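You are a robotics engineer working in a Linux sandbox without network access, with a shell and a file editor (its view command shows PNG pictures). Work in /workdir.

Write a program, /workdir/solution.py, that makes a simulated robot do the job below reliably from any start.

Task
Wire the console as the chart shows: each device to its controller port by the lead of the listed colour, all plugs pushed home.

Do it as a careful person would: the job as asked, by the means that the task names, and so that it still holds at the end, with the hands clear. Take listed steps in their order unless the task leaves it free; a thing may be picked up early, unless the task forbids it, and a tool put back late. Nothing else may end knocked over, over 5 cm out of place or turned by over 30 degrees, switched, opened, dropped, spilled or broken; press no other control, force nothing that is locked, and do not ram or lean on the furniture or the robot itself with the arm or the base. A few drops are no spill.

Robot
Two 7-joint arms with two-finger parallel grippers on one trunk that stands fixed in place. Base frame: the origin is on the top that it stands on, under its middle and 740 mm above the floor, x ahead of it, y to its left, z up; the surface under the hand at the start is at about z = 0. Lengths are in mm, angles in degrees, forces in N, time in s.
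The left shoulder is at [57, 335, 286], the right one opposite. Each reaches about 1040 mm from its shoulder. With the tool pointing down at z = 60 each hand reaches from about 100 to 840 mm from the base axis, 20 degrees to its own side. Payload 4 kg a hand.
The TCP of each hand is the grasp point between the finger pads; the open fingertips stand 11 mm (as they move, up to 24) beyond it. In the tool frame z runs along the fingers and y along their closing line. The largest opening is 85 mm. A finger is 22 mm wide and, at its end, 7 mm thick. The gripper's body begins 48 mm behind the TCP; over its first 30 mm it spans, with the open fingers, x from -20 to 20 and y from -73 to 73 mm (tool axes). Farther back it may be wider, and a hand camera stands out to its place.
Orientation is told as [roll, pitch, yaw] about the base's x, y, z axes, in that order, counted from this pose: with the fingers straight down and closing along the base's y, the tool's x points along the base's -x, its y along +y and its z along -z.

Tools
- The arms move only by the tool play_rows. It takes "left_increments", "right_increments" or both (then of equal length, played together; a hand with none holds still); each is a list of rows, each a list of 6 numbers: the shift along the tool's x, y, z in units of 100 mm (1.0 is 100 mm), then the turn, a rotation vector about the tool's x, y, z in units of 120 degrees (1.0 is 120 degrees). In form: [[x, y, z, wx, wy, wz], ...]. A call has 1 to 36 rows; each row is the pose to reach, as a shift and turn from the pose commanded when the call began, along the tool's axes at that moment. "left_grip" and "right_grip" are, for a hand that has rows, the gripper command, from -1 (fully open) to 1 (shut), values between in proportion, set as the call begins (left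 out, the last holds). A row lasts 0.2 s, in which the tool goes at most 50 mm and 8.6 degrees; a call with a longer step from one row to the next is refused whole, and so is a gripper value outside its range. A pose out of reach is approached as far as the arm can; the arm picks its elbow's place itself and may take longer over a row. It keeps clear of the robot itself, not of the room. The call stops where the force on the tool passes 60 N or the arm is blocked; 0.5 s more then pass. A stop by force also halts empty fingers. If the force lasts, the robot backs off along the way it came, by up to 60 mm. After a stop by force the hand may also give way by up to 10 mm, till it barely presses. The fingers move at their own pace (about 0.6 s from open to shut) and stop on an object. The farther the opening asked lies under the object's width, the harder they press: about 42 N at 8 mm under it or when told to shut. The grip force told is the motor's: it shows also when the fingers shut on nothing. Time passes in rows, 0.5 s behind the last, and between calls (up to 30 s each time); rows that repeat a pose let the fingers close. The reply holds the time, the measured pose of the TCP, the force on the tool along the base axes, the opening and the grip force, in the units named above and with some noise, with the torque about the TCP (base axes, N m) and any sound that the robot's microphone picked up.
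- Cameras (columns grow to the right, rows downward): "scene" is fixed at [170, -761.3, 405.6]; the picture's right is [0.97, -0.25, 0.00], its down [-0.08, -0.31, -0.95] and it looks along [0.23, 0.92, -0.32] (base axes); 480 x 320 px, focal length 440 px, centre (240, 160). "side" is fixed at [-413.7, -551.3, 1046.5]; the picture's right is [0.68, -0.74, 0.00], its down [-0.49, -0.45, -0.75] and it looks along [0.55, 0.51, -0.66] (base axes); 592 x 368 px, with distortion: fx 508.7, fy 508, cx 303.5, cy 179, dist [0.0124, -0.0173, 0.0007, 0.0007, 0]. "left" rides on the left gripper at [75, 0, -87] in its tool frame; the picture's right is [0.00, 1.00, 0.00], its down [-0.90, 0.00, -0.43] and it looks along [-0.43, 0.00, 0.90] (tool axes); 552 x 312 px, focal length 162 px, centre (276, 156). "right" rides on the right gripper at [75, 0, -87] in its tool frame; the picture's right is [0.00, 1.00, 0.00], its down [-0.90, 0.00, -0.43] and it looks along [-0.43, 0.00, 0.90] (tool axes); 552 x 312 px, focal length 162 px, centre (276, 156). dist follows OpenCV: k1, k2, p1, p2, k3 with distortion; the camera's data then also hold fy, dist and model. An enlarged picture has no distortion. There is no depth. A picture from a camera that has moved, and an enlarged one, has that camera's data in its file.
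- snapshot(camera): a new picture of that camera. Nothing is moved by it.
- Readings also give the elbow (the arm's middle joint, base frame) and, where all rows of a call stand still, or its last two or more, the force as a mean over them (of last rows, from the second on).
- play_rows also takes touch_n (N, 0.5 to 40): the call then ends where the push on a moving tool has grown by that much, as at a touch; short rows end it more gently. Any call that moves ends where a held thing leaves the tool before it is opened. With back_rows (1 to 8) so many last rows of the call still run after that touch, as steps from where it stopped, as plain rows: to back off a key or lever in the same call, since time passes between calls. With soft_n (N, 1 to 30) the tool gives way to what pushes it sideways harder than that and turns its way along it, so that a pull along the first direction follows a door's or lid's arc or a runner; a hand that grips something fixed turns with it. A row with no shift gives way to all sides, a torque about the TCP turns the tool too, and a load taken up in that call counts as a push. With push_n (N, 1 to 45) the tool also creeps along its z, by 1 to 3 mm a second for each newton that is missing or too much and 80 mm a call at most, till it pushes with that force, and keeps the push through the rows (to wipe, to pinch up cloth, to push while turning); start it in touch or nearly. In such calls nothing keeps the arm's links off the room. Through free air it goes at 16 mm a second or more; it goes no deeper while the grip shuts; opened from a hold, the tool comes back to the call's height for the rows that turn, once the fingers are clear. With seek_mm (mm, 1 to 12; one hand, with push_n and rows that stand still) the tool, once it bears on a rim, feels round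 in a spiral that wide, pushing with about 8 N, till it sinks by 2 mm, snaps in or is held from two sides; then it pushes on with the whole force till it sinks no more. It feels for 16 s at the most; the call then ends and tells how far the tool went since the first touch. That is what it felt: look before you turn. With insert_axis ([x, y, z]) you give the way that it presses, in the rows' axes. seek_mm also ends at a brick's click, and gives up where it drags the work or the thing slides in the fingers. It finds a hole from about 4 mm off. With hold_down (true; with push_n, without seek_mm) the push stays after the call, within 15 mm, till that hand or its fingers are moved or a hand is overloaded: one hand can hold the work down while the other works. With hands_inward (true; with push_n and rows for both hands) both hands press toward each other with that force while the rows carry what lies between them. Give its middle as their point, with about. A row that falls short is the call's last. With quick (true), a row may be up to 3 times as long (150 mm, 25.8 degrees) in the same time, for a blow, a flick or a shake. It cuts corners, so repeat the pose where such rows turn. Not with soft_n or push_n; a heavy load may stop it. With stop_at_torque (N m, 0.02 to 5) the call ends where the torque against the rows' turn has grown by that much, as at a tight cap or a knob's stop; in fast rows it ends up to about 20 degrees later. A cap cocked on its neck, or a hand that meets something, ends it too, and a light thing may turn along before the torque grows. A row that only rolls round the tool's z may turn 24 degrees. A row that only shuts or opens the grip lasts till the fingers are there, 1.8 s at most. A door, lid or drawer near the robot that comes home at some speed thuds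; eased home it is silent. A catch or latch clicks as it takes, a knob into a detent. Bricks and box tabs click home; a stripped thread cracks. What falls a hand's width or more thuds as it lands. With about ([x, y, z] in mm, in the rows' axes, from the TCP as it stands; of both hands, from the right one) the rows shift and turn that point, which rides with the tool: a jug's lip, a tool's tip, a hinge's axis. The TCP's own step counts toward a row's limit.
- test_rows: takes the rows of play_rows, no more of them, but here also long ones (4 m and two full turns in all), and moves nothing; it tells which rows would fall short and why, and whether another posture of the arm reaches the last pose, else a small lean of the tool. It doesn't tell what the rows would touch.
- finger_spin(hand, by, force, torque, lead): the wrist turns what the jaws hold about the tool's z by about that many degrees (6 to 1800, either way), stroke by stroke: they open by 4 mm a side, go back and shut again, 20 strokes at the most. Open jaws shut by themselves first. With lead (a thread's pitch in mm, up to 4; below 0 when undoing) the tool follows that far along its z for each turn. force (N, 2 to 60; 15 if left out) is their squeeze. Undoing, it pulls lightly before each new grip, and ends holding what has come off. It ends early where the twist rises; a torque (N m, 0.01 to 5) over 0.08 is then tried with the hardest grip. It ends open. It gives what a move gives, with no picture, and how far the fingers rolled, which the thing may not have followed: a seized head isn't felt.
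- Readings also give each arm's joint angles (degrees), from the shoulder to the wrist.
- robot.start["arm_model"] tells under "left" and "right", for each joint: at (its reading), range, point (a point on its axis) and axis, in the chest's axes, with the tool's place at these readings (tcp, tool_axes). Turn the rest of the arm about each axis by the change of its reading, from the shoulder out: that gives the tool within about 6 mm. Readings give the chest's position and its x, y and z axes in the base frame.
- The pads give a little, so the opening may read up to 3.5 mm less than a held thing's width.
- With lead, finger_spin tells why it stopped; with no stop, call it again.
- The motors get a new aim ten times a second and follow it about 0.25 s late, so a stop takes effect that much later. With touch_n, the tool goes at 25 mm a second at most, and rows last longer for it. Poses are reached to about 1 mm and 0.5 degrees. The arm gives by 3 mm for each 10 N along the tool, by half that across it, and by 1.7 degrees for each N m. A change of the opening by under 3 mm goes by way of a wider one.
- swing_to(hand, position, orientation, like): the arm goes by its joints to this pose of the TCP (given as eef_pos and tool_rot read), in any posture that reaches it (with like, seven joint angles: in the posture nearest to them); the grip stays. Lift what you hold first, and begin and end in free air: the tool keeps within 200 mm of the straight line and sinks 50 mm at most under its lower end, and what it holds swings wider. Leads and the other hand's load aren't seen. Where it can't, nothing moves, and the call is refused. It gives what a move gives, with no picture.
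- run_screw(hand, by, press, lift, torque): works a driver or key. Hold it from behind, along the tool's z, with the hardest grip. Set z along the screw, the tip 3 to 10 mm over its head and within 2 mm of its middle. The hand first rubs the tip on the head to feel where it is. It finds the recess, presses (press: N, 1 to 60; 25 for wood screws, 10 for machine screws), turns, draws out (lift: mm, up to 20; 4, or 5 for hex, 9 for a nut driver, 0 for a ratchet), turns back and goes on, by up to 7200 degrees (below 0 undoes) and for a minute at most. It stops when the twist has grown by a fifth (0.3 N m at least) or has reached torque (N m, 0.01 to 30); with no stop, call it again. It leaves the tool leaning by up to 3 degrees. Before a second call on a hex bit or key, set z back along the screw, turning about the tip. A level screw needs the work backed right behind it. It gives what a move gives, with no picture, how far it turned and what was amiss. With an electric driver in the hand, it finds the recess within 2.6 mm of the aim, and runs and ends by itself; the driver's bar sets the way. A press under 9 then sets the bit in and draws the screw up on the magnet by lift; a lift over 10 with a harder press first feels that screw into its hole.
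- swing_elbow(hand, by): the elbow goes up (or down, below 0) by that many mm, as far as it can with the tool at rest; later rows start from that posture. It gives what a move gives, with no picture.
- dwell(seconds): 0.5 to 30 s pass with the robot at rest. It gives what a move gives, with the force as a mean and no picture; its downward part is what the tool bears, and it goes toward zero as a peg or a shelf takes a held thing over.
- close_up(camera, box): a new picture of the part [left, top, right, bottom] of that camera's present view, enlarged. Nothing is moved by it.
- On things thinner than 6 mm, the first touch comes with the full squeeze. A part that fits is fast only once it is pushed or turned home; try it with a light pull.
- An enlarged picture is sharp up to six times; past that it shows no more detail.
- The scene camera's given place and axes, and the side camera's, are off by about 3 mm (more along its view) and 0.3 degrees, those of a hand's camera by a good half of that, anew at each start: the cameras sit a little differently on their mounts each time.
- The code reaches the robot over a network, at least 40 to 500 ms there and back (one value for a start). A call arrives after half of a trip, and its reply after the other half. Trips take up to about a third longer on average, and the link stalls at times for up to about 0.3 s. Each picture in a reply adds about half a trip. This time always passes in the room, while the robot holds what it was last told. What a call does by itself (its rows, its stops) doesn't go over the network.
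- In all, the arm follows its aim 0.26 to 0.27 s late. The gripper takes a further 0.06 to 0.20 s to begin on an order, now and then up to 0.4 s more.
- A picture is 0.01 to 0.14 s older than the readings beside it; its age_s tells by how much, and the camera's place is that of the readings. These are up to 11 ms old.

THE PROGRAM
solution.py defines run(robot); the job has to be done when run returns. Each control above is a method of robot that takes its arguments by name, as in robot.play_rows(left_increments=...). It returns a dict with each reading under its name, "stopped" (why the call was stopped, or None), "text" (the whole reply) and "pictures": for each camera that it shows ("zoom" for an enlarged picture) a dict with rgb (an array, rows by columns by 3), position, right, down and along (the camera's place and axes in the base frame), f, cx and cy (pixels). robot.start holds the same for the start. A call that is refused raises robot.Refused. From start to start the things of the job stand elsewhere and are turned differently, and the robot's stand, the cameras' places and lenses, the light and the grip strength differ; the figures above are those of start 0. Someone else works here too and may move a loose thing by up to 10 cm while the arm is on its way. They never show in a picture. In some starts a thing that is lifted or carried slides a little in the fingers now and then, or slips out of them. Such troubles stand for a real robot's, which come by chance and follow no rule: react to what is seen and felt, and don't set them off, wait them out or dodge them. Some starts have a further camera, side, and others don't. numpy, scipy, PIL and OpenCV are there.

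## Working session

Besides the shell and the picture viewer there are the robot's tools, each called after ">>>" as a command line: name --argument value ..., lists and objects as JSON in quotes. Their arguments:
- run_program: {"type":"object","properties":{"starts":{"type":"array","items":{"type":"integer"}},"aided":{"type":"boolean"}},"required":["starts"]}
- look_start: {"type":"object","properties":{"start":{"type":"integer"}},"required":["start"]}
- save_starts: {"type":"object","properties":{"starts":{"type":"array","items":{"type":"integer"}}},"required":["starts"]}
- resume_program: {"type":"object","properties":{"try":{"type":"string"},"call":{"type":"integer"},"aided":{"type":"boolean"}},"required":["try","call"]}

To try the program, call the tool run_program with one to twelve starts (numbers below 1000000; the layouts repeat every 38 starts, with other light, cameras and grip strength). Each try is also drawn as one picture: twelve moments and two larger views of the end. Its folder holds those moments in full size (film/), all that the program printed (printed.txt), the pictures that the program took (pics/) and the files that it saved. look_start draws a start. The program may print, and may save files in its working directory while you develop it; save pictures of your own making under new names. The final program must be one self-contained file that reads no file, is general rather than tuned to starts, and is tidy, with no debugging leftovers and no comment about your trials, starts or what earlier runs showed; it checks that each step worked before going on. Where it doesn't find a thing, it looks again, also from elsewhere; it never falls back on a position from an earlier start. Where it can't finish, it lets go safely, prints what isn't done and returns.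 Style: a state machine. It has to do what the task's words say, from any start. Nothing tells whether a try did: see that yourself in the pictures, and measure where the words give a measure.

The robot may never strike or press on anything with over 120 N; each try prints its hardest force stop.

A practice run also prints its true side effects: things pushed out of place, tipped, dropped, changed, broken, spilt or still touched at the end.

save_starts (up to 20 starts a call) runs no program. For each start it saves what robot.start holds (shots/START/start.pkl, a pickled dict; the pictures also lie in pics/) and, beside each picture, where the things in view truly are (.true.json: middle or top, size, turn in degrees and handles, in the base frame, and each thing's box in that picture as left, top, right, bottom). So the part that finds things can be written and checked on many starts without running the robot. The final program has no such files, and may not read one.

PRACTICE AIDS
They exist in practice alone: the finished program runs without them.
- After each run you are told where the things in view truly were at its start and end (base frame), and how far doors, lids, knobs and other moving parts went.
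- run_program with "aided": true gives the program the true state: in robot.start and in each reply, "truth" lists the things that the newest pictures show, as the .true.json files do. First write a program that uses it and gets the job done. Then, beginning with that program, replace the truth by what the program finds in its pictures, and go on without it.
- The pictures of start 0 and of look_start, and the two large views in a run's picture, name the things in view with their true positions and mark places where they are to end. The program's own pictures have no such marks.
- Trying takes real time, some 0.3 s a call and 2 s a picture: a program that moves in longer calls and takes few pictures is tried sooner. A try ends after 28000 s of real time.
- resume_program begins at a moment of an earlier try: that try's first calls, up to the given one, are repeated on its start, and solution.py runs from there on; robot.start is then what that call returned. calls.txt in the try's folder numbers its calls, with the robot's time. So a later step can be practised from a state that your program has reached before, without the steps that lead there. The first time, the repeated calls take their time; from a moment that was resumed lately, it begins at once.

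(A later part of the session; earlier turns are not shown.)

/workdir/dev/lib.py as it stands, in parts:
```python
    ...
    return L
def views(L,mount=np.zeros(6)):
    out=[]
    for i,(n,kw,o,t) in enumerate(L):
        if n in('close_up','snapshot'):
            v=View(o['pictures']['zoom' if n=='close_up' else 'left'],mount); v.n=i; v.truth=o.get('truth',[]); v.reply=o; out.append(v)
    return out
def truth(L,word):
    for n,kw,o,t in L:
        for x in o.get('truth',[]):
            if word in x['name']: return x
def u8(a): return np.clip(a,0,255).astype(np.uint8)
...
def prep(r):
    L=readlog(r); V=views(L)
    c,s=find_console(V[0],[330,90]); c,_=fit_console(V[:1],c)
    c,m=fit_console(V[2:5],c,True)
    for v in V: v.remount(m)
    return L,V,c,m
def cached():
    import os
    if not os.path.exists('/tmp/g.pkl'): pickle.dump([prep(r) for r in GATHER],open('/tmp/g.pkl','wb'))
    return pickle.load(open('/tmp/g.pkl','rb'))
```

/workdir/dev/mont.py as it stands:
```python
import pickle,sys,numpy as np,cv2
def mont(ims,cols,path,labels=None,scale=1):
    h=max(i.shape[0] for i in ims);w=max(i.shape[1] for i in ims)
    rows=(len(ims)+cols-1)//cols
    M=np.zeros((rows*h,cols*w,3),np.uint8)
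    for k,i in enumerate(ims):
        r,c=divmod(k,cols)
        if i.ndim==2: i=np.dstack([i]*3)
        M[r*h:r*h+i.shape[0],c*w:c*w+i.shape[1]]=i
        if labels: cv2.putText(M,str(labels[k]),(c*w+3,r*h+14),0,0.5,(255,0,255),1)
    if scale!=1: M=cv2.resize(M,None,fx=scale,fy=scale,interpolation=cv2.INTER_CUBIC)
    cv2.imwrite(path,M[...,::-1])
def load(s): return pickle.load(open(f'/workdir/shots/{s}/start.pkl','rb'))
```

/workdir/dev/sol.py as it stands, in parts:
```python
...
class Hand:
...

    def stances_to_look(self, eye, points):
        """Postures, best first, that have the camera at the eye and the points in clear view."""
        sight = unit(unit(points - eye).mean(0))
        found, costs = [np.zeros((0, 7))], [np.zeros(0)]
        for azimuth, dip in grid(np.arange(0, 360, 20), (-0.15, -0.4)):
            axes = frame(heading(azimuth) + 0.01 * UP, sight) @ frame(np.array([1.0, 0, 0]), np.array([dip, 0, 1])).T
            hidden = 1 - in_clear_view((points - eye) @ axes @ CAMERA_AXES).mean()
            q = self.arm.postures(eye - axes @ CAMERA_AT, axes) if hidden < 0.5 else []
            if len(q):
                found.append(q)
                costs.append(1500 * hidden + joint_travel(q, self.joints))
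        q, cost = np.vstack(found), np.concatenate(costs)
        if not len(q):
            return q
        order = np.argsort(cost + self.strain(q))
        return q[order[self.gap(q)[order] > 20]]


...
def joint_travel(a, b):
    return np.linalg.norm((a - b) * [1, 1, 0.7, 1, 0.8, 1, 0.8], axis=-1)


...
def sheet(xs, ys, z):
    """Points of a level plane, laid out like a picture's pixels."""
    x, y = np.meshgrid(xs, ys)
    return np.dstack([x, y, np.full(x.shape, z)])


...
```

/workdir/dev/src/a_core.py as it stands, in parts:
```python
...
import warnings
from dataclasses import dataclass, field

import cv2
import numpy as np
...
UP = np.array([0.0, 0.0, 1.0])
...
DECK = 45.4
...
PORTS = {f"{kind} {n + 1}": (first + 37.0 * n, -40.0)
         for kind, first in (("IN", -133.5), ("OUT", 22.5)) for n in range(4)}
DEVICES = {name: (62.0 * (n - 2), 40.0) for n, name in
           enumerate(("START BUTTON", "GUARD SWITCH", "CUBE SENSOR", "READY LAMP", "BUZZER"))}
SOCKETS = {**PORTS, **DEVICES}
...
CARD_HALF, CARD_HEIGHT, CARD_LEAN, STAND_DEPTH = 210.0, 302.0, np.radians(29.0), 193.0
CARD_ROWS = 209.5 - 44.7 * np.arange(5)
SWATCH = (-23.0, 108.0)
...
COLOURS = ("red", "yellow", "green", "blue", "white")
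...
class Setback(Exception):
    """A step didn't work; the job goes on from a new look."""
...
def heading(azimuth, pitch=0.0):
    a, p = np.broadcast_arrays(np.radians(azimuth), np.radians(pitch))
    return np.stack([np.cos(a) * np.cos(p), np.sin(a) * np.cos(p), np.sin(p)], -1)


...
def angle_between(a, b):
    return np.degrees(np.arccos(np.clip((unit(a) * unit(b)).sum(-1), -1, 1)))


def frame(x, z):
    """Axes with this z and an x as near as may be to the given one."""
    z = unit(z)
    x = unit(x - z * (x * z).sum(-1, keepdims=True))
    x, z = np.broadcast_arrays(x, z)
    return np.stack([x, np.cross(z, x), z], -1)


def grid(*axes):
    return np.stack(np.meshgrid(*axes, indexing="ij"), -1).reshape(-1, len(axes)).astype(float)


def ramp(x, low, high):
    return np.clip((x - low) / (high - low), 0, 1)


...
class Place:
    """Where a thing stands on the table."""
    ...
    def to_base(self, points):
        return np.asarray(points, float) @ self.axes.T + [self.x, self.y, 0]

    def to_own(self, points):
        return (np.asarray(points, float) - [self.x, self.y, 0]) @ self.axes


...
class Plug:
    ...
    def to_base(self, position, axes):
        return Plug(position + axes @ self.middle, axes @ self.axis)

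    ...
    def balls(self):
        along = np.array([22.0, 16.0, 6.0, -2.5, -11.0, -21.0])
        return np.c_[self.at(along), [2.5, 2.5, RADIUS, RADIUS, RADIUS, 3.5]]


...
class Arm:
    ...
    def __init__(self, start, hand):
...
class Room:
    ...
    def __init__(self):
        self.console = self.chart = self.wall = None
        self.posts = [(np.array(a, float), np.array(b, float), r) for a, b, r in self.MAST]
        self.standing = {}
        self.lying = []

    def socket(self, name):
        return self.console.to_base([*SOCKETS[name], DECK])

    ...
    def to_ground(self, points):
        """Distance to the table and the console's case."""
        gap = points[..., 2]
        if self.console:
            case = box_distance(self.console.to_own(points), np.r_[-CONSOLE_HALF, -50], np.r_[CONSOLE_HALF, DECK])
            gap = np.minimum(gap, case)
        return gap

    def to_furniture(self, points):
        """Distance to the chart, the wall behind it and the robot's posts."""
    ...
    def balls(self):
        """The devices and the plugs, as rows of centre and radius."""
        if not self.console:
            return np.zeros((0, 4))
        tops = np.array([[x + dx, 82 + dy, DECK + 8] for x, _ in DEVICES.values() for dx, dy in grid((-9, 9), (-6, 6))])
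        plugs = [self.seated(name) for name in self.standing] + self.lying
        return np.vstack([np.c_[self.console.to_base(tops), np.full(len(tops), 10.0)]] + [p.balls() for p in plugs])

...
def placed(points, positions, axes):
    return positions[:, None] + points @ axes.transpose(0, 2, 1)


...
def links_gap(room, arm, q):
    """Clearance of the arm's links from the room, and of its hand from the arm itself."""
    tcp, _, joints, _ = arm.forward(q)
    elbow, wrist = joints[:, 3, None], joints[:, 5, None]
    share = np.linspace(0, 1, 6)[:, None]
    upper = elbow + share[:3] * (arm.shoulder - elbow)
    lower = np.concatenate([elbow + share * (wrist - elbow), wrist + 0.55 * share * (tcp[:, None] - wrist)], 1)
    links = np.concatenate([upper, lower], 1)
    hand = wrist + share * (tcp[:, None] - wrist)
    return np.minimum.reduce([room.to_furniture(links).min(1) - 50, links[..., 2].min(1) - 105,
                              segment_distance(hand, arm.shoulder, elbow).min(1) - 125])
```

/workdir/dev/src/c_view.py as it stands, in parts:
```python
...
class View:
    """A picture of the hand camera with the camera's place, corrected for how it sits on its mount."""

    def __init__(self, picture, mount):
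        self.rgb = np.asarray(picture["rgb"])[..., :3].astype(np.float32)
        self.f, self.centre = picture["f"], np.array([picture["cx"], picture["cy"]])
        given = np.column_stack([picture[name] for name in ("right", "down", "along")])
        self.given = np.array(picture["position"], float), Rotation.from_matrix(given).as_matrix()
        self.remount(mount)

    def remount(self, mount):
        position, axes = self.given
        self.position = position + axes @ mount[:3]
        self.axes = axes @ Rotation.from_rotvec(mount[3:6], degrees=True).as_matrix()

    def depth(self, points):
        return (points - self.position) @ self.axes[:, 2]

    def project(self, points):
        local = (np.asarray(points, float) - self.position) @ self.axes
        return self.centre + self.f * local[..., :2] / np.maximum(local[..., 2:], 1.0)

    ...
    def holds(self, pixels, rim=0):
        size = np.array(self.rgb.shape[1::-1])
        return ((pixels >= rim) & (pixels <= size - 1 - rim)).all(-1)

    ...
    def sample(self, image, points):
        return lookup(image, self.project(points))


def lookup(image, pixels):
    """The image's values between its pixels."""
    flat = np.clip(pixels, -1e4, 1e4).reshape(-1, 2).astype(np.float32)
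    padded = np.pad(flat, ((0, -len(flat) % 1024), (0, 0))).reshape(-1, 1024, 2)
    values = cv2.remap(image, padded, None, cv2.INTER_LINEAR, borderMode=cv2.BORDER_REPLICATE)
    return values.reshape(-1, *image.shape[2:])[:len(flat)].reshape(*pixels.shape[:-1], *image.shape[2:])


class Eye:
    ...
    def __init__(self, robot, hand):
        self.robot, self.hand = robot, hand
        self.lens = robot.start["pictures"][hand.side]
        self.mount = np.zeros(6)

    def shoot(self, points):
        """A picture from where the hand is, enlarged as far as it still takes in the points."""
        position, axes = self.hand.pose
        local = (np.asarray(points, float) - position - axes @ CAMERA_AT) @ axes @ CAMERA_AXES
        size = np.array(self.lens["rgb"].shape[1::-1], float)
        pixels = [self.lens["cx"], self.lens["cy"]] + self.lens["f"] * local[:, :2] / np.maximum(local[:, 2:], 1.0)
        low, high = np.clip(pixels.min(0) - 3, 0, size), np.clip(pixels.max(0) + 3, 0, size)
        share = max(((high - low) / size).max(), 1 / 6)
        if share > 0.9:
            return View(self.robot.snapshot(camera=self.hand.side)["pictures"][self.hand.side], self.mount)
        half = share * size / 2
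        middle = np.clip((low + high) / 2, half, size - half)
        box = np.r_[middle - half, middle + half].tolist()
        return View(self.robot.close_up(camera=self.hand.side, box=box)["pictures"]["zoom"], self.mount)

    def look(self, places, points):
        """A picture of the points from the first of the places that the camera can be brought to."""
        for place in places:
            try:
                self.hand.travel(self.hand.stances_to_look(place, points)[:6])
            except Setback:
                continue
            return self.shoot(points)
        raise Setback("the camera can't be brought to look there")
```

View /workdir/view/a.png

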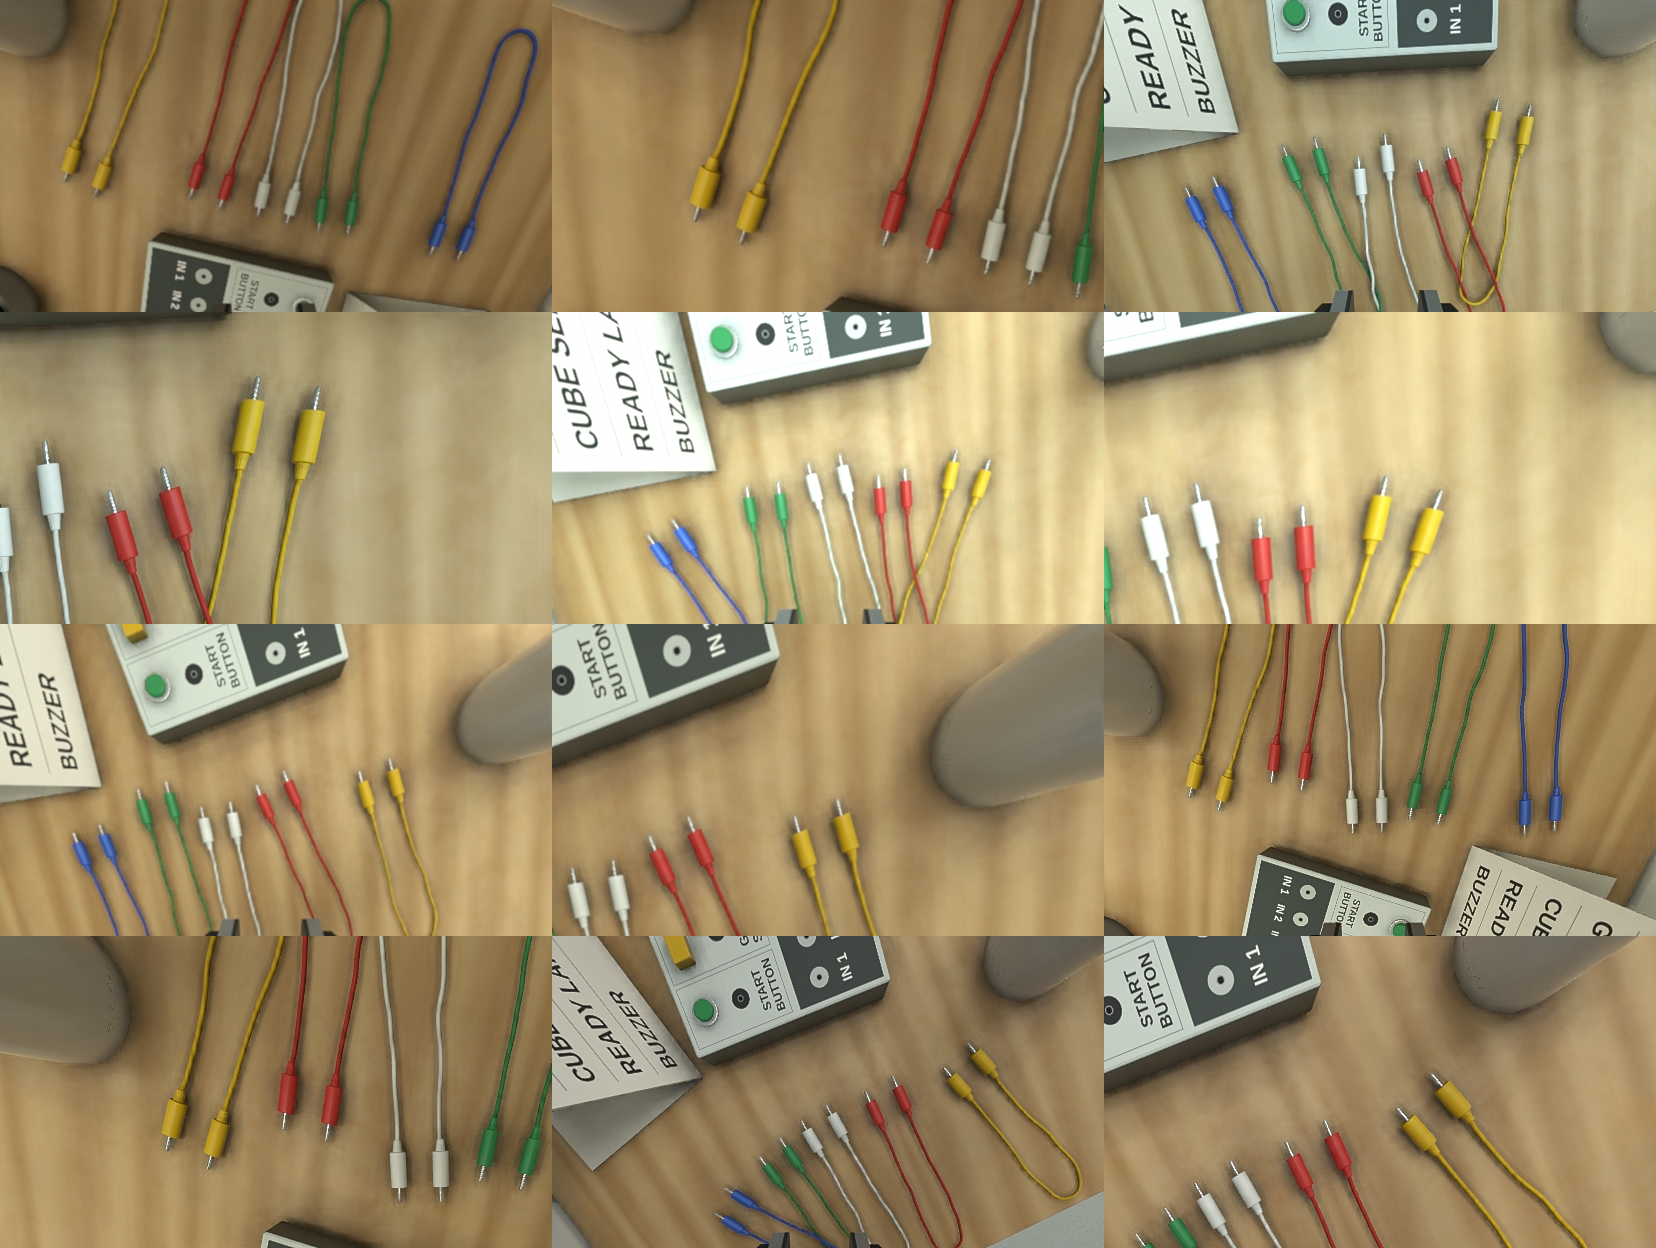

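```bash
cd /workdir/dev; python3 - <<'EOF'
s=open('src/c_view.py').read()
s=s.replace('''    def __init__(self, picture, mount):
        self.rgb = np.asarray(picture["rgb"])[..., :3].astype(np.float32)
''','''    def __init__(self, picture, mount, white):
        self.rgb = np.asarray(picture["rgb"])[..., :3].astype(np.float32)
        self.white = white
''')
s=s.replace('''    def depth(self''','''    @cached_property
    def colours(self):
        """For each colour of lead, and for the table's wood, how far each pixel is of it (0 to 1)."""
        balanced = cv2.GaussianBlur(self.rgb, (0, 0), 0.7) / self.white
        level = balanced.max(2)
        r, g, b = np.moveaxis(balanced / (level[..., None] + 0.01), -1, 0)
        lit = ramp(level, 0.08, 0.16)
        maps = {"red": ramp(r - np.maximum(g, b), 0.34, 0.52) * lit,
                "yellow": ramp(np.minimum(r, g) - b, 0.27, 0.42) * ramp(g / (r + 0.01), 0.6, 0.7) * lit,
                "green": ramp(g - np.maximum(r, b), 0.07, 0.22) * lit,
                "blue": ramp(b - np.maximum(r, g), 0.1, 0.3) * lit,
                "white": ramp(np.minimum(r, b), 0.7, 0.88) * ramp(level, 0.45, 0.7)}
        maps["wood"] = ramp(r - b, 0.15, 0.25) * ramp(level, 0.2, 0.3) * (1 - np.max(list(maps.values()), 0))
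        return {name: image.astype(np.float32) for name, image in maps.items()}

    def depth(self''')
s=s.replace('''        self.mount = np.zeros(6)
''','''        self.mount = np.zeros(6)
        self.white = np.full(3, 200.0)
''')
s=s.replace('''            return View(self.robot.snapshot(camera=self.hand.side)["pictures"][self.hand.side], self.mount)
        half = share * size / 2
        middle = np.clip((low + high) / 2, half, size - half)
        box = np.r_[middle - half, middle + half].tolist()
        return View(self.robot.close_up(camera=self.hand.side, box=box)["pictures"]["zoom"], self.mount)
''','''            picture = self.robot.snapshot(camera=self.hand.side)["pictures"][self.hand.side]
        else:
            half = share * size / 2
            middle = np.clip((low + high) / 2, half, size - half)
            box = np.clip([middle - half, middle + half], 0, size).ravel().tolist()
            picture = self.robot.close_up(camera=self.hand.side, box=box)["pictures"]["zoom"]
        return View(picture, self.mount, self.white)
''')
s=s.replace('''    def look(self, places, points):''','''    def look(self, places, points, across=None):''').replace("stances_to_look(place, points)","stances_to_look(place, points, across)")
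open('src/c_view.py','w').write(s)
s=open('src/b_motion.py').read()
s=s.replace('''    def stances_to_look(self, eye, points):
        """Postures, best first, that have the camera at the eye and the points in clear view."""''','''    def stances_to_look(self, eye, points, across=None):
        """Postures, best first, that have the camera at the eye and the points in clear view.

        With across, those come first in which the picture's right points that way.
        """''')
s=s.replace('''                costs.append(1500 * hidden + joint_travel(q, self.joints))''','''                askew = 0 if across is None else angle_between(axes[:, 1], across)
                costs.append(1500 * hidden + 3 * askew + joint_travel(q, self.joints))''')
open('src/b_motion.py','w').write(s)
s=open('src/a_core.py').read()
s=s.replace("from dataclasses import dataclass, field\n","from dataclasses import dataclass\nfrom functools import cached_property\n")
s=s.replace('''    return np.minimum.reduce([room.to_furniture(links).min(1) - 50, links[..., 2].min(1) - 105,
''','''    to_balls = np.linalg.norm(links[:, :, None] - room.balls()[:, :3], axis=-1).min((1, 2), initial=1000)
    return np.minimum.reduce([room.to_furniture(links).min(1) - 50, room.to_ground(links).min(1) - 52, to_balls - 55,
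''')
open('src/a_core.py','w').write(s)
s=open('src/d_console.py').read()
s+='''

def panel_colour(view, console):
    """The colour of the console's light half, which serves as white."""
    points = console.to_base(grid((-105, -81, -43, -19, 19, 43, 81, 105), (33, 40, 47), (DECK,)))
    return np.median(view.sample(view.rgb, points), 0)
'''
open('src/d_console.py','w').write(s)
s=open('lib.py').read()
s=s.replace("def views(L,mount=np.zeros(6)):","def views(L,mount=np.zeros(6),white=np.full(3,200.)):").replace("'left'],mount)","'left'],mount,white)").replace("    for v in V: v.remount(m)\n","    w=panel_colour(V[2],c)\n    for v in V: v.remount(m); v.white=w\n")
open('lib.py','w').write(s)
EOF
cat > src/e_chart.py <<'EOF'


# ---------------------------------------------------------------- the chart

def on_card(x, height):
    """Points of the chart's leaning face, in the chart's own frame."""
    x, height = np.broadcast_arrays(x, height)
    return np.stack([x, height * np.sin(CARD_LEAN), height * np.cos(CARD_LEAN)], -1)


def find_chart(view, console):
    """The chart's place behind the console, by its column of swatches; and how well that fits."""
    painted = np.max([view.colours[name] for name in COLOURS if name != "white"], 0)
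    paper = view.colours["white"]

    def fit(places, slack):
        ends = np.r_[SWATCH[0] + slack + np.arange(3) * 4, SWATCH[1] - slack - np.arange(3) * 4]
        rims = np.r_[SWATCH[0] - 1.5 - slack, SWATCH[1] + 1.5 + slack, 3 + slack - CARD_HALF, CARD_HALF - 3 - slack]
        inner = grid(ends, np.add.outer(CARD_ROWS, [slack - 11, 0, 11 - slack]).ravel())
        outer = np.vstack([grid(ends, np.add.outer(CARD_ROWS, [-15 - slack, 15 + slack]).ravel()),
                           grid(rims, np.add.outer(CARD_ROWS, [-9, 0, 9]).ravel())])
        origins, axes = places * [1, 1, 0], frame(heading(places[:, 2]), UP)
        inner, outer = (view.project(placed(on_card(*points.T), origins, axes)) for points in (inner, outer))
        return (lookup(painted, inner) * view.holds(inner)).mean(1) * lookup(paper, outer).mean(1)

    places = grid(np.arange(-240, 241, 8), np.arange(100, 330, 8), np.arange(-40, 41, 5))
    places = np.c_[console.to_base(places)[:, :2], console.yaw + places[:, 2]]
    best = places[np.concatenate([fit(part, 4) for part in np.array_split(places, 20)]).argmax()]
    for step in (4, 2, 1, 0.5):
        places = best + grid(*[np.arange(-3, 4)] * 3) * [step, step, step / 2]
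        scores = fit(places, 0.5)
        best = places[scores > scores.max() - 1e-3].mean(0)
    return Place(*best), float(scores.max())


def inked(view, points, light_on_dark=False):
    """How much ink there is at each point of a printed patch (0 to 1)."""
    grey = view.sample(view.rgb.mean(2), points) * (-1 if light_on_dark else 1)
    full, blank = np.percentile(grey, [1.5, 60])
    return ramp(blank - grey, 0.1 * (blank - full), blank - full + 1e-3).astype(np.float32)


def trimmed(ink):
    rows, columns = (np.flatnonzero((ink > 0.5).sum(axis) > 1) for axis in (1, 0))
    if len(rows) < 4 or len(columns) < 4:
        raise Setback("a printed word can't be made out")
    return ink[rows[0]:rows[-1] + 1, columns[0]:columns[-1] + 1]


def split_words(ink):
    """The words of a label of one or two, side by side or one over the other."""
    ink = trimmed(ink)
    for axis, least in ((0, 0.1 * ink.shape[0]), (1, 0.3 * ink.shape[0])):
        filled = np.flatnonzero((ink > 0.5).sum(1 - axis) > 1)
        cut = np.diff(filled).argmax()
        if filled[cut + 1] - filled[cut] > least:
            return [trimmed(part) for part in np.split(ink, [(filled[cut] + filled[cut + 1]) // 2], axis)]
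    return [ink]


def likeness(words, others):
    """How alike two labels are, by their least alike word (1 at best)."""
    if len(words) != len(others):
        return 0.0
    scores = []
    for pair in zip(words, others):
        shapes = [word.shape[1] / word.shape[0] for word in pair]
        size = (int(20 * np.mean(shapes)), 20)
        a, b = (cv2.GaussianBlur(cv2.resize(word, size, interpolation=cv2.INTER_AREA), (0, 0), 1.2) for word in pair)
        match = cv2.matchTemplate(np.pad(a, 2, "edge"), b, cv2.TM_CCOEFF_NORMED).max()
        scores.append(match - 0.5 * abs(np.log(shapes[0] / shapes[1])))
    return min(scores)


def console_labels(view, console):
    """The words printed by each socket."""
    labels = {}
    for name, (x, _) in SOCKETS.items():
        half, top, foot = (17.5, -58, -75) if name in PORTS else (27, 27, -1)
        patch = sheet(np.arange(x - half, x + half, 0.25), np.arange(top, foot, -0.25), DECK)
        labels[name] = split_words(inked(view, console.to_base(patch), name in PORTS))
    return labels


def assign(scores, names):
    """A different name for each row of scores, if each is clearly that row's best."""
    rows, columns = linear_sum_assignment(-np.array(scores))
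    for row, column in zip(rows, columns):
        if scores[row][column] < max(0.5, np.delete(scores[row], column).max() + 0.1):
            raise Setback("a row of the chart can't be read for certain")
    return [names[column] for column in columns]


def read_chart(view, chart, labels):
    """The chart's rows as (device, colour, port); its words are matched to those on the console."""
    def column(left, right, names):
        cells = [on_card(*np.meshgrid(np.arange(left, right, 0.5), row + np.arange(16, -16, -0.5))) for row in CARD_ROWS]
        words = [split_words(inked(view, chart.to_base(cell))) for cell in cells]
        return assign([[likeness(row, labels[name]) for name in names] for row in words], list(names))

    swatches = [chart.to_base(on_card(*grid(np.add(SWATCH, [10, -10]), row + np.arange(-7, 8)).T)) for row in CARD_ROWS]
    colours = assign([[view.sample(view.colours[name], s).mean() for name in COLOURS] for s in swatches], COLOURS)
    return list(zip(column(7 - CARD_HALF, SWATCH[0] - 6, DEVICES), colours, column(SWATCH[1] + 6, CARD_HALF - 6, PORTS)))
EOF
./build.sh gather.py wrap.py; rm /tmp/g.pkl; cat > t_ch.py <<'EOF'
from lib import *
import sol
G=cached(); I=[]
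_a=sol.assign
def A(scores,names):
    s=np.sort(scores,1); print('   best',s[:,-1],'margin',s[:,-1]-s[:,-2]); return _a(scores,names)
sol.assign=A
for L,V,c,m in G:
    k=truth(L,'chart'); t=time.time()
    ch,sc=find_chart(V[1],c); print(round(sc,2),round(time.time()-t,1),c.to_own([ch.x,ch.y,0]),round(ch.yaw-c.yaw),end=' ')
    if k:
        p=Place(*k['centre'][:2],k['yaw']); print(p.to_own([ch.x,ch.y,0]),ch.yaw-p.yaw,end='')
    print()
    try: print([' '.join(r) for r in read_chart(V[1],ch,console_labels(V[2],c))])
    except Setback as e: print(e)
EOF
python3 t_ch.py
```

```text
0.65 0.7 [ 71.37 157.96   0.  ] 6 
   best [1. 1. 1. 1. 1.] margin [1. 1. 1. 1. 1.]
   best [0.95 0.95 0.94 0.94 0.94] margin [0.76 0.81 0.89 0.94 0.94]
   best [0.91 0.91 0.95 0.89 0.92] margin [0.38 0.45 0.42 0.3  0.26]
['START BUTTON green IN 2', 'GUARD SWITCH yellow IN 4', 'CUBE SENSOR blue IN 1', 'READY LAMP white OUT 3', 'BUZZER red OUT 1']
0.67 0.7 [ -7.5  196.06   0.  ] 9 [  0.58 -92.33   0.  ] 0.4982346298421447
   best [1. 1. 1. 1. 1.] margin [1. 1. 1. 1. 1.]
   best [0.95 0.95 0.95 0.95 0.98] margin [0.72 0.78 0.85 0.95 0.98]
   best [0.96 0.98 0.95 0.9  0.91] margin [0.39 0.55 0.36 0.32 0.3 ]
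['START BUTTON green IN 2', 'GUARD SWITCH yellow IN 4', 'CUBE SENSOR blue IN 1', 'READY LAMP white OUT 3', 'BUZZER red OUT 1']
0.66 0.8 [-14.01 129.49   0.  ] 0 
   best [1. 1. 1. 1. 1.] margin [1. 1. 1. 1. 1.]
   best [0.9  0.94 0.91 0.93 0.  ] margin [0.7  0.83 0.81 0.94 0.  ]
a row of the chart can't be read for certain
0.62 0.7 [ 28.57 157.71   0.  ] -10 
   best [1. 1. 1. 1. 1.] margin [1. 1. 1. 1. 1.]
   best [0.97 0.94 0.96 0.95 0.97] margin [0.8  0.77 0.91 0.95 0.97]
   best [0.87 0.9  0.86 0.81 0.88] margin [0.34 0.41 0.23 0.27 0.2 ]
['START BUTTON green IN 2', 'GUARD SWITCH yellow IN 4', 'CUBE SENSOR blue IN 1', 'READY LAMP white OUT 3', 'BUZZER red OUT 1']
0.76 0.8 [-30.02 156.27   0.  ] 6 [  0.32 -92.47   0.  ] 1.44411722523202
   best [1. 1. 1. 1. 1.] margin [1. 1. 1. 1. 1.]
   best [0.96 0.95 0.97 0.95 0.97] margin [0.71 0.76 0.83 0.95 0.97]
   best [0.98 0.97 0.98 0.93 0.97] margin [0.42 0.53 0.36 0.28 0.3 ]
['START BUTTON green IN 2', 'GUARD SWITCH yellow IN 4', 'CUBE SENSOR blue IN 1', 'READY LAMP white OUT 3', 'BUZZER red OUT 1']
0.69 0.8 [ 30.35 183.24   0.  ] 16 [ -2.06 -91.72   0.  ] -0.49632036898620413
   best [1. 1. 1. 1. 1.] margin [1. 1. 1. 1. 1.]
   best [0.96 0.97 0.96 0.96 0.97] margin [0.73 0.77 0.86 0.96 0.97]
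   best [0.98 0.98 0.96 0.97 0.96] margin [0.39 0.5  0.44 0.38 0.39]
['START BUTTON green IN 2', 'GUARD SWITCH yellow IN 4', 'CUBE SENSOR blue IN 1', 'READY LAMP white OUT 3', 'BUZZER red OUT 1']
0.64 0.8 [ 85.97 135.44   0.  ] -5 [  0.1  -92.14   0.  ] 0.5991928205506554
   best [1. 1. 1. 1. 1.] margin [1. 1. 1. 1. 1.]
   best [0.96 0.95 0.93 0.95 0.95] margin [0.76 0.8  0.87 0.95 0.95]
   best [0.83 0.87 0.87 0.83 0.87] margin [0.33 0.28 0.22 0.31 0.2 ]
['START BUTTON green IN 2', 'GUARD SWITCH yellow IN 4', 'CUBE SENSOR blue IN 1', 'READY LAMP white OUT 3', 'BUZZER red OUT 1']
0.68 0.8 [-25.57 188.19   0.  ] 11 
   best [1. 1. 1. 1. 1.] margin [1. 1. 1. 1. 1.]
   best [0.98 0.98 0.97 0.96 0.98] margin [0.74 0.8  0.87 0.96 0.98]
   best [0.96 0.97 0.97 0.96 0.97] margin [0.35 0.52 0.39 0.38 0.35]
['START BUTTON green IN 2', 'GUARD SWITCH yellow IN 4', 'CUBE SENSOR blue IN 1', 'READY LAMP white OUT 3', 'BUZZER red OUT 1']
0.64 0.8 [ 54.92 155.71   0.  ] -5 [ -5.29 -92.7    0.  ] -0.04456258672487934
   best [1. 1. 1. 1. 1.] margin [1. 1. 1. 1. 1.]
   best [0.96 0.93 0.93 0.96 0.95] margin [0.75 0.78 0.85 0.96 0.95]
   best [0.91 0.92 0.92 0.86 0.85] margin [0.41 0.36 0.24 0.35 0.15]
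['START BUTTON green IN 2', 'GUARD SWITCH yellow IN 4', 'CUBE SENSOR blue IN 1', 'READY LAMP white OUT 3', 'BUZZER red OUT 1']
0.66 0.8 [ 73.81 187.43   0.  ] 0 [ -1.12 -94.45   0.  ] 0.21373658421248365
   best [1. 1. 1. 1. 1.] margin [1. 1. 1. 1. 1.]
   best [0.96 0.93 0.92 0.96 0.96] margin [0.74 0.79 0.79 0.96 0.96]
   best [0.91 0.92 0.93 0.82 0.9 ] margin [0.38 0.42 0.28 0.31 0.23]
['START BUTTON green IN 2', 'GUARD SWITCH yellow IN 4', 'CUBE SENSOR blue IN 1', 'READY LAMP white OUT 3', 'BUZZER red OUT 1']
```

```bash
cd /workdir/dev; cat > t_x.py <<'EOF'
from lib import *
L,V,c,m=cached()[2]
ch,sc=find_chart(V[1],c)
lab=console_labels(V[2],c); print([w.shape for w in lab['BUZZER']])
cell=on_card(*np.meshgrid(np.arange(-203, -29, 0.5), CARD_ROWS[4] + np.arange(16, -16, -0.5)))
ink=inked(V[1],ch.to_base(cell)); print([w.shape for w in split_words(ink)])
mont([u8(V[1].rgb),u8(V[2].rgb),u8(ink*255),u8(lab['BUZZER'][0]*255)],2,'../view/a.png')
EOF
python3 t_x.py
```

```text
[(33, 151), (31, 28)]
[(32, 185)]
```

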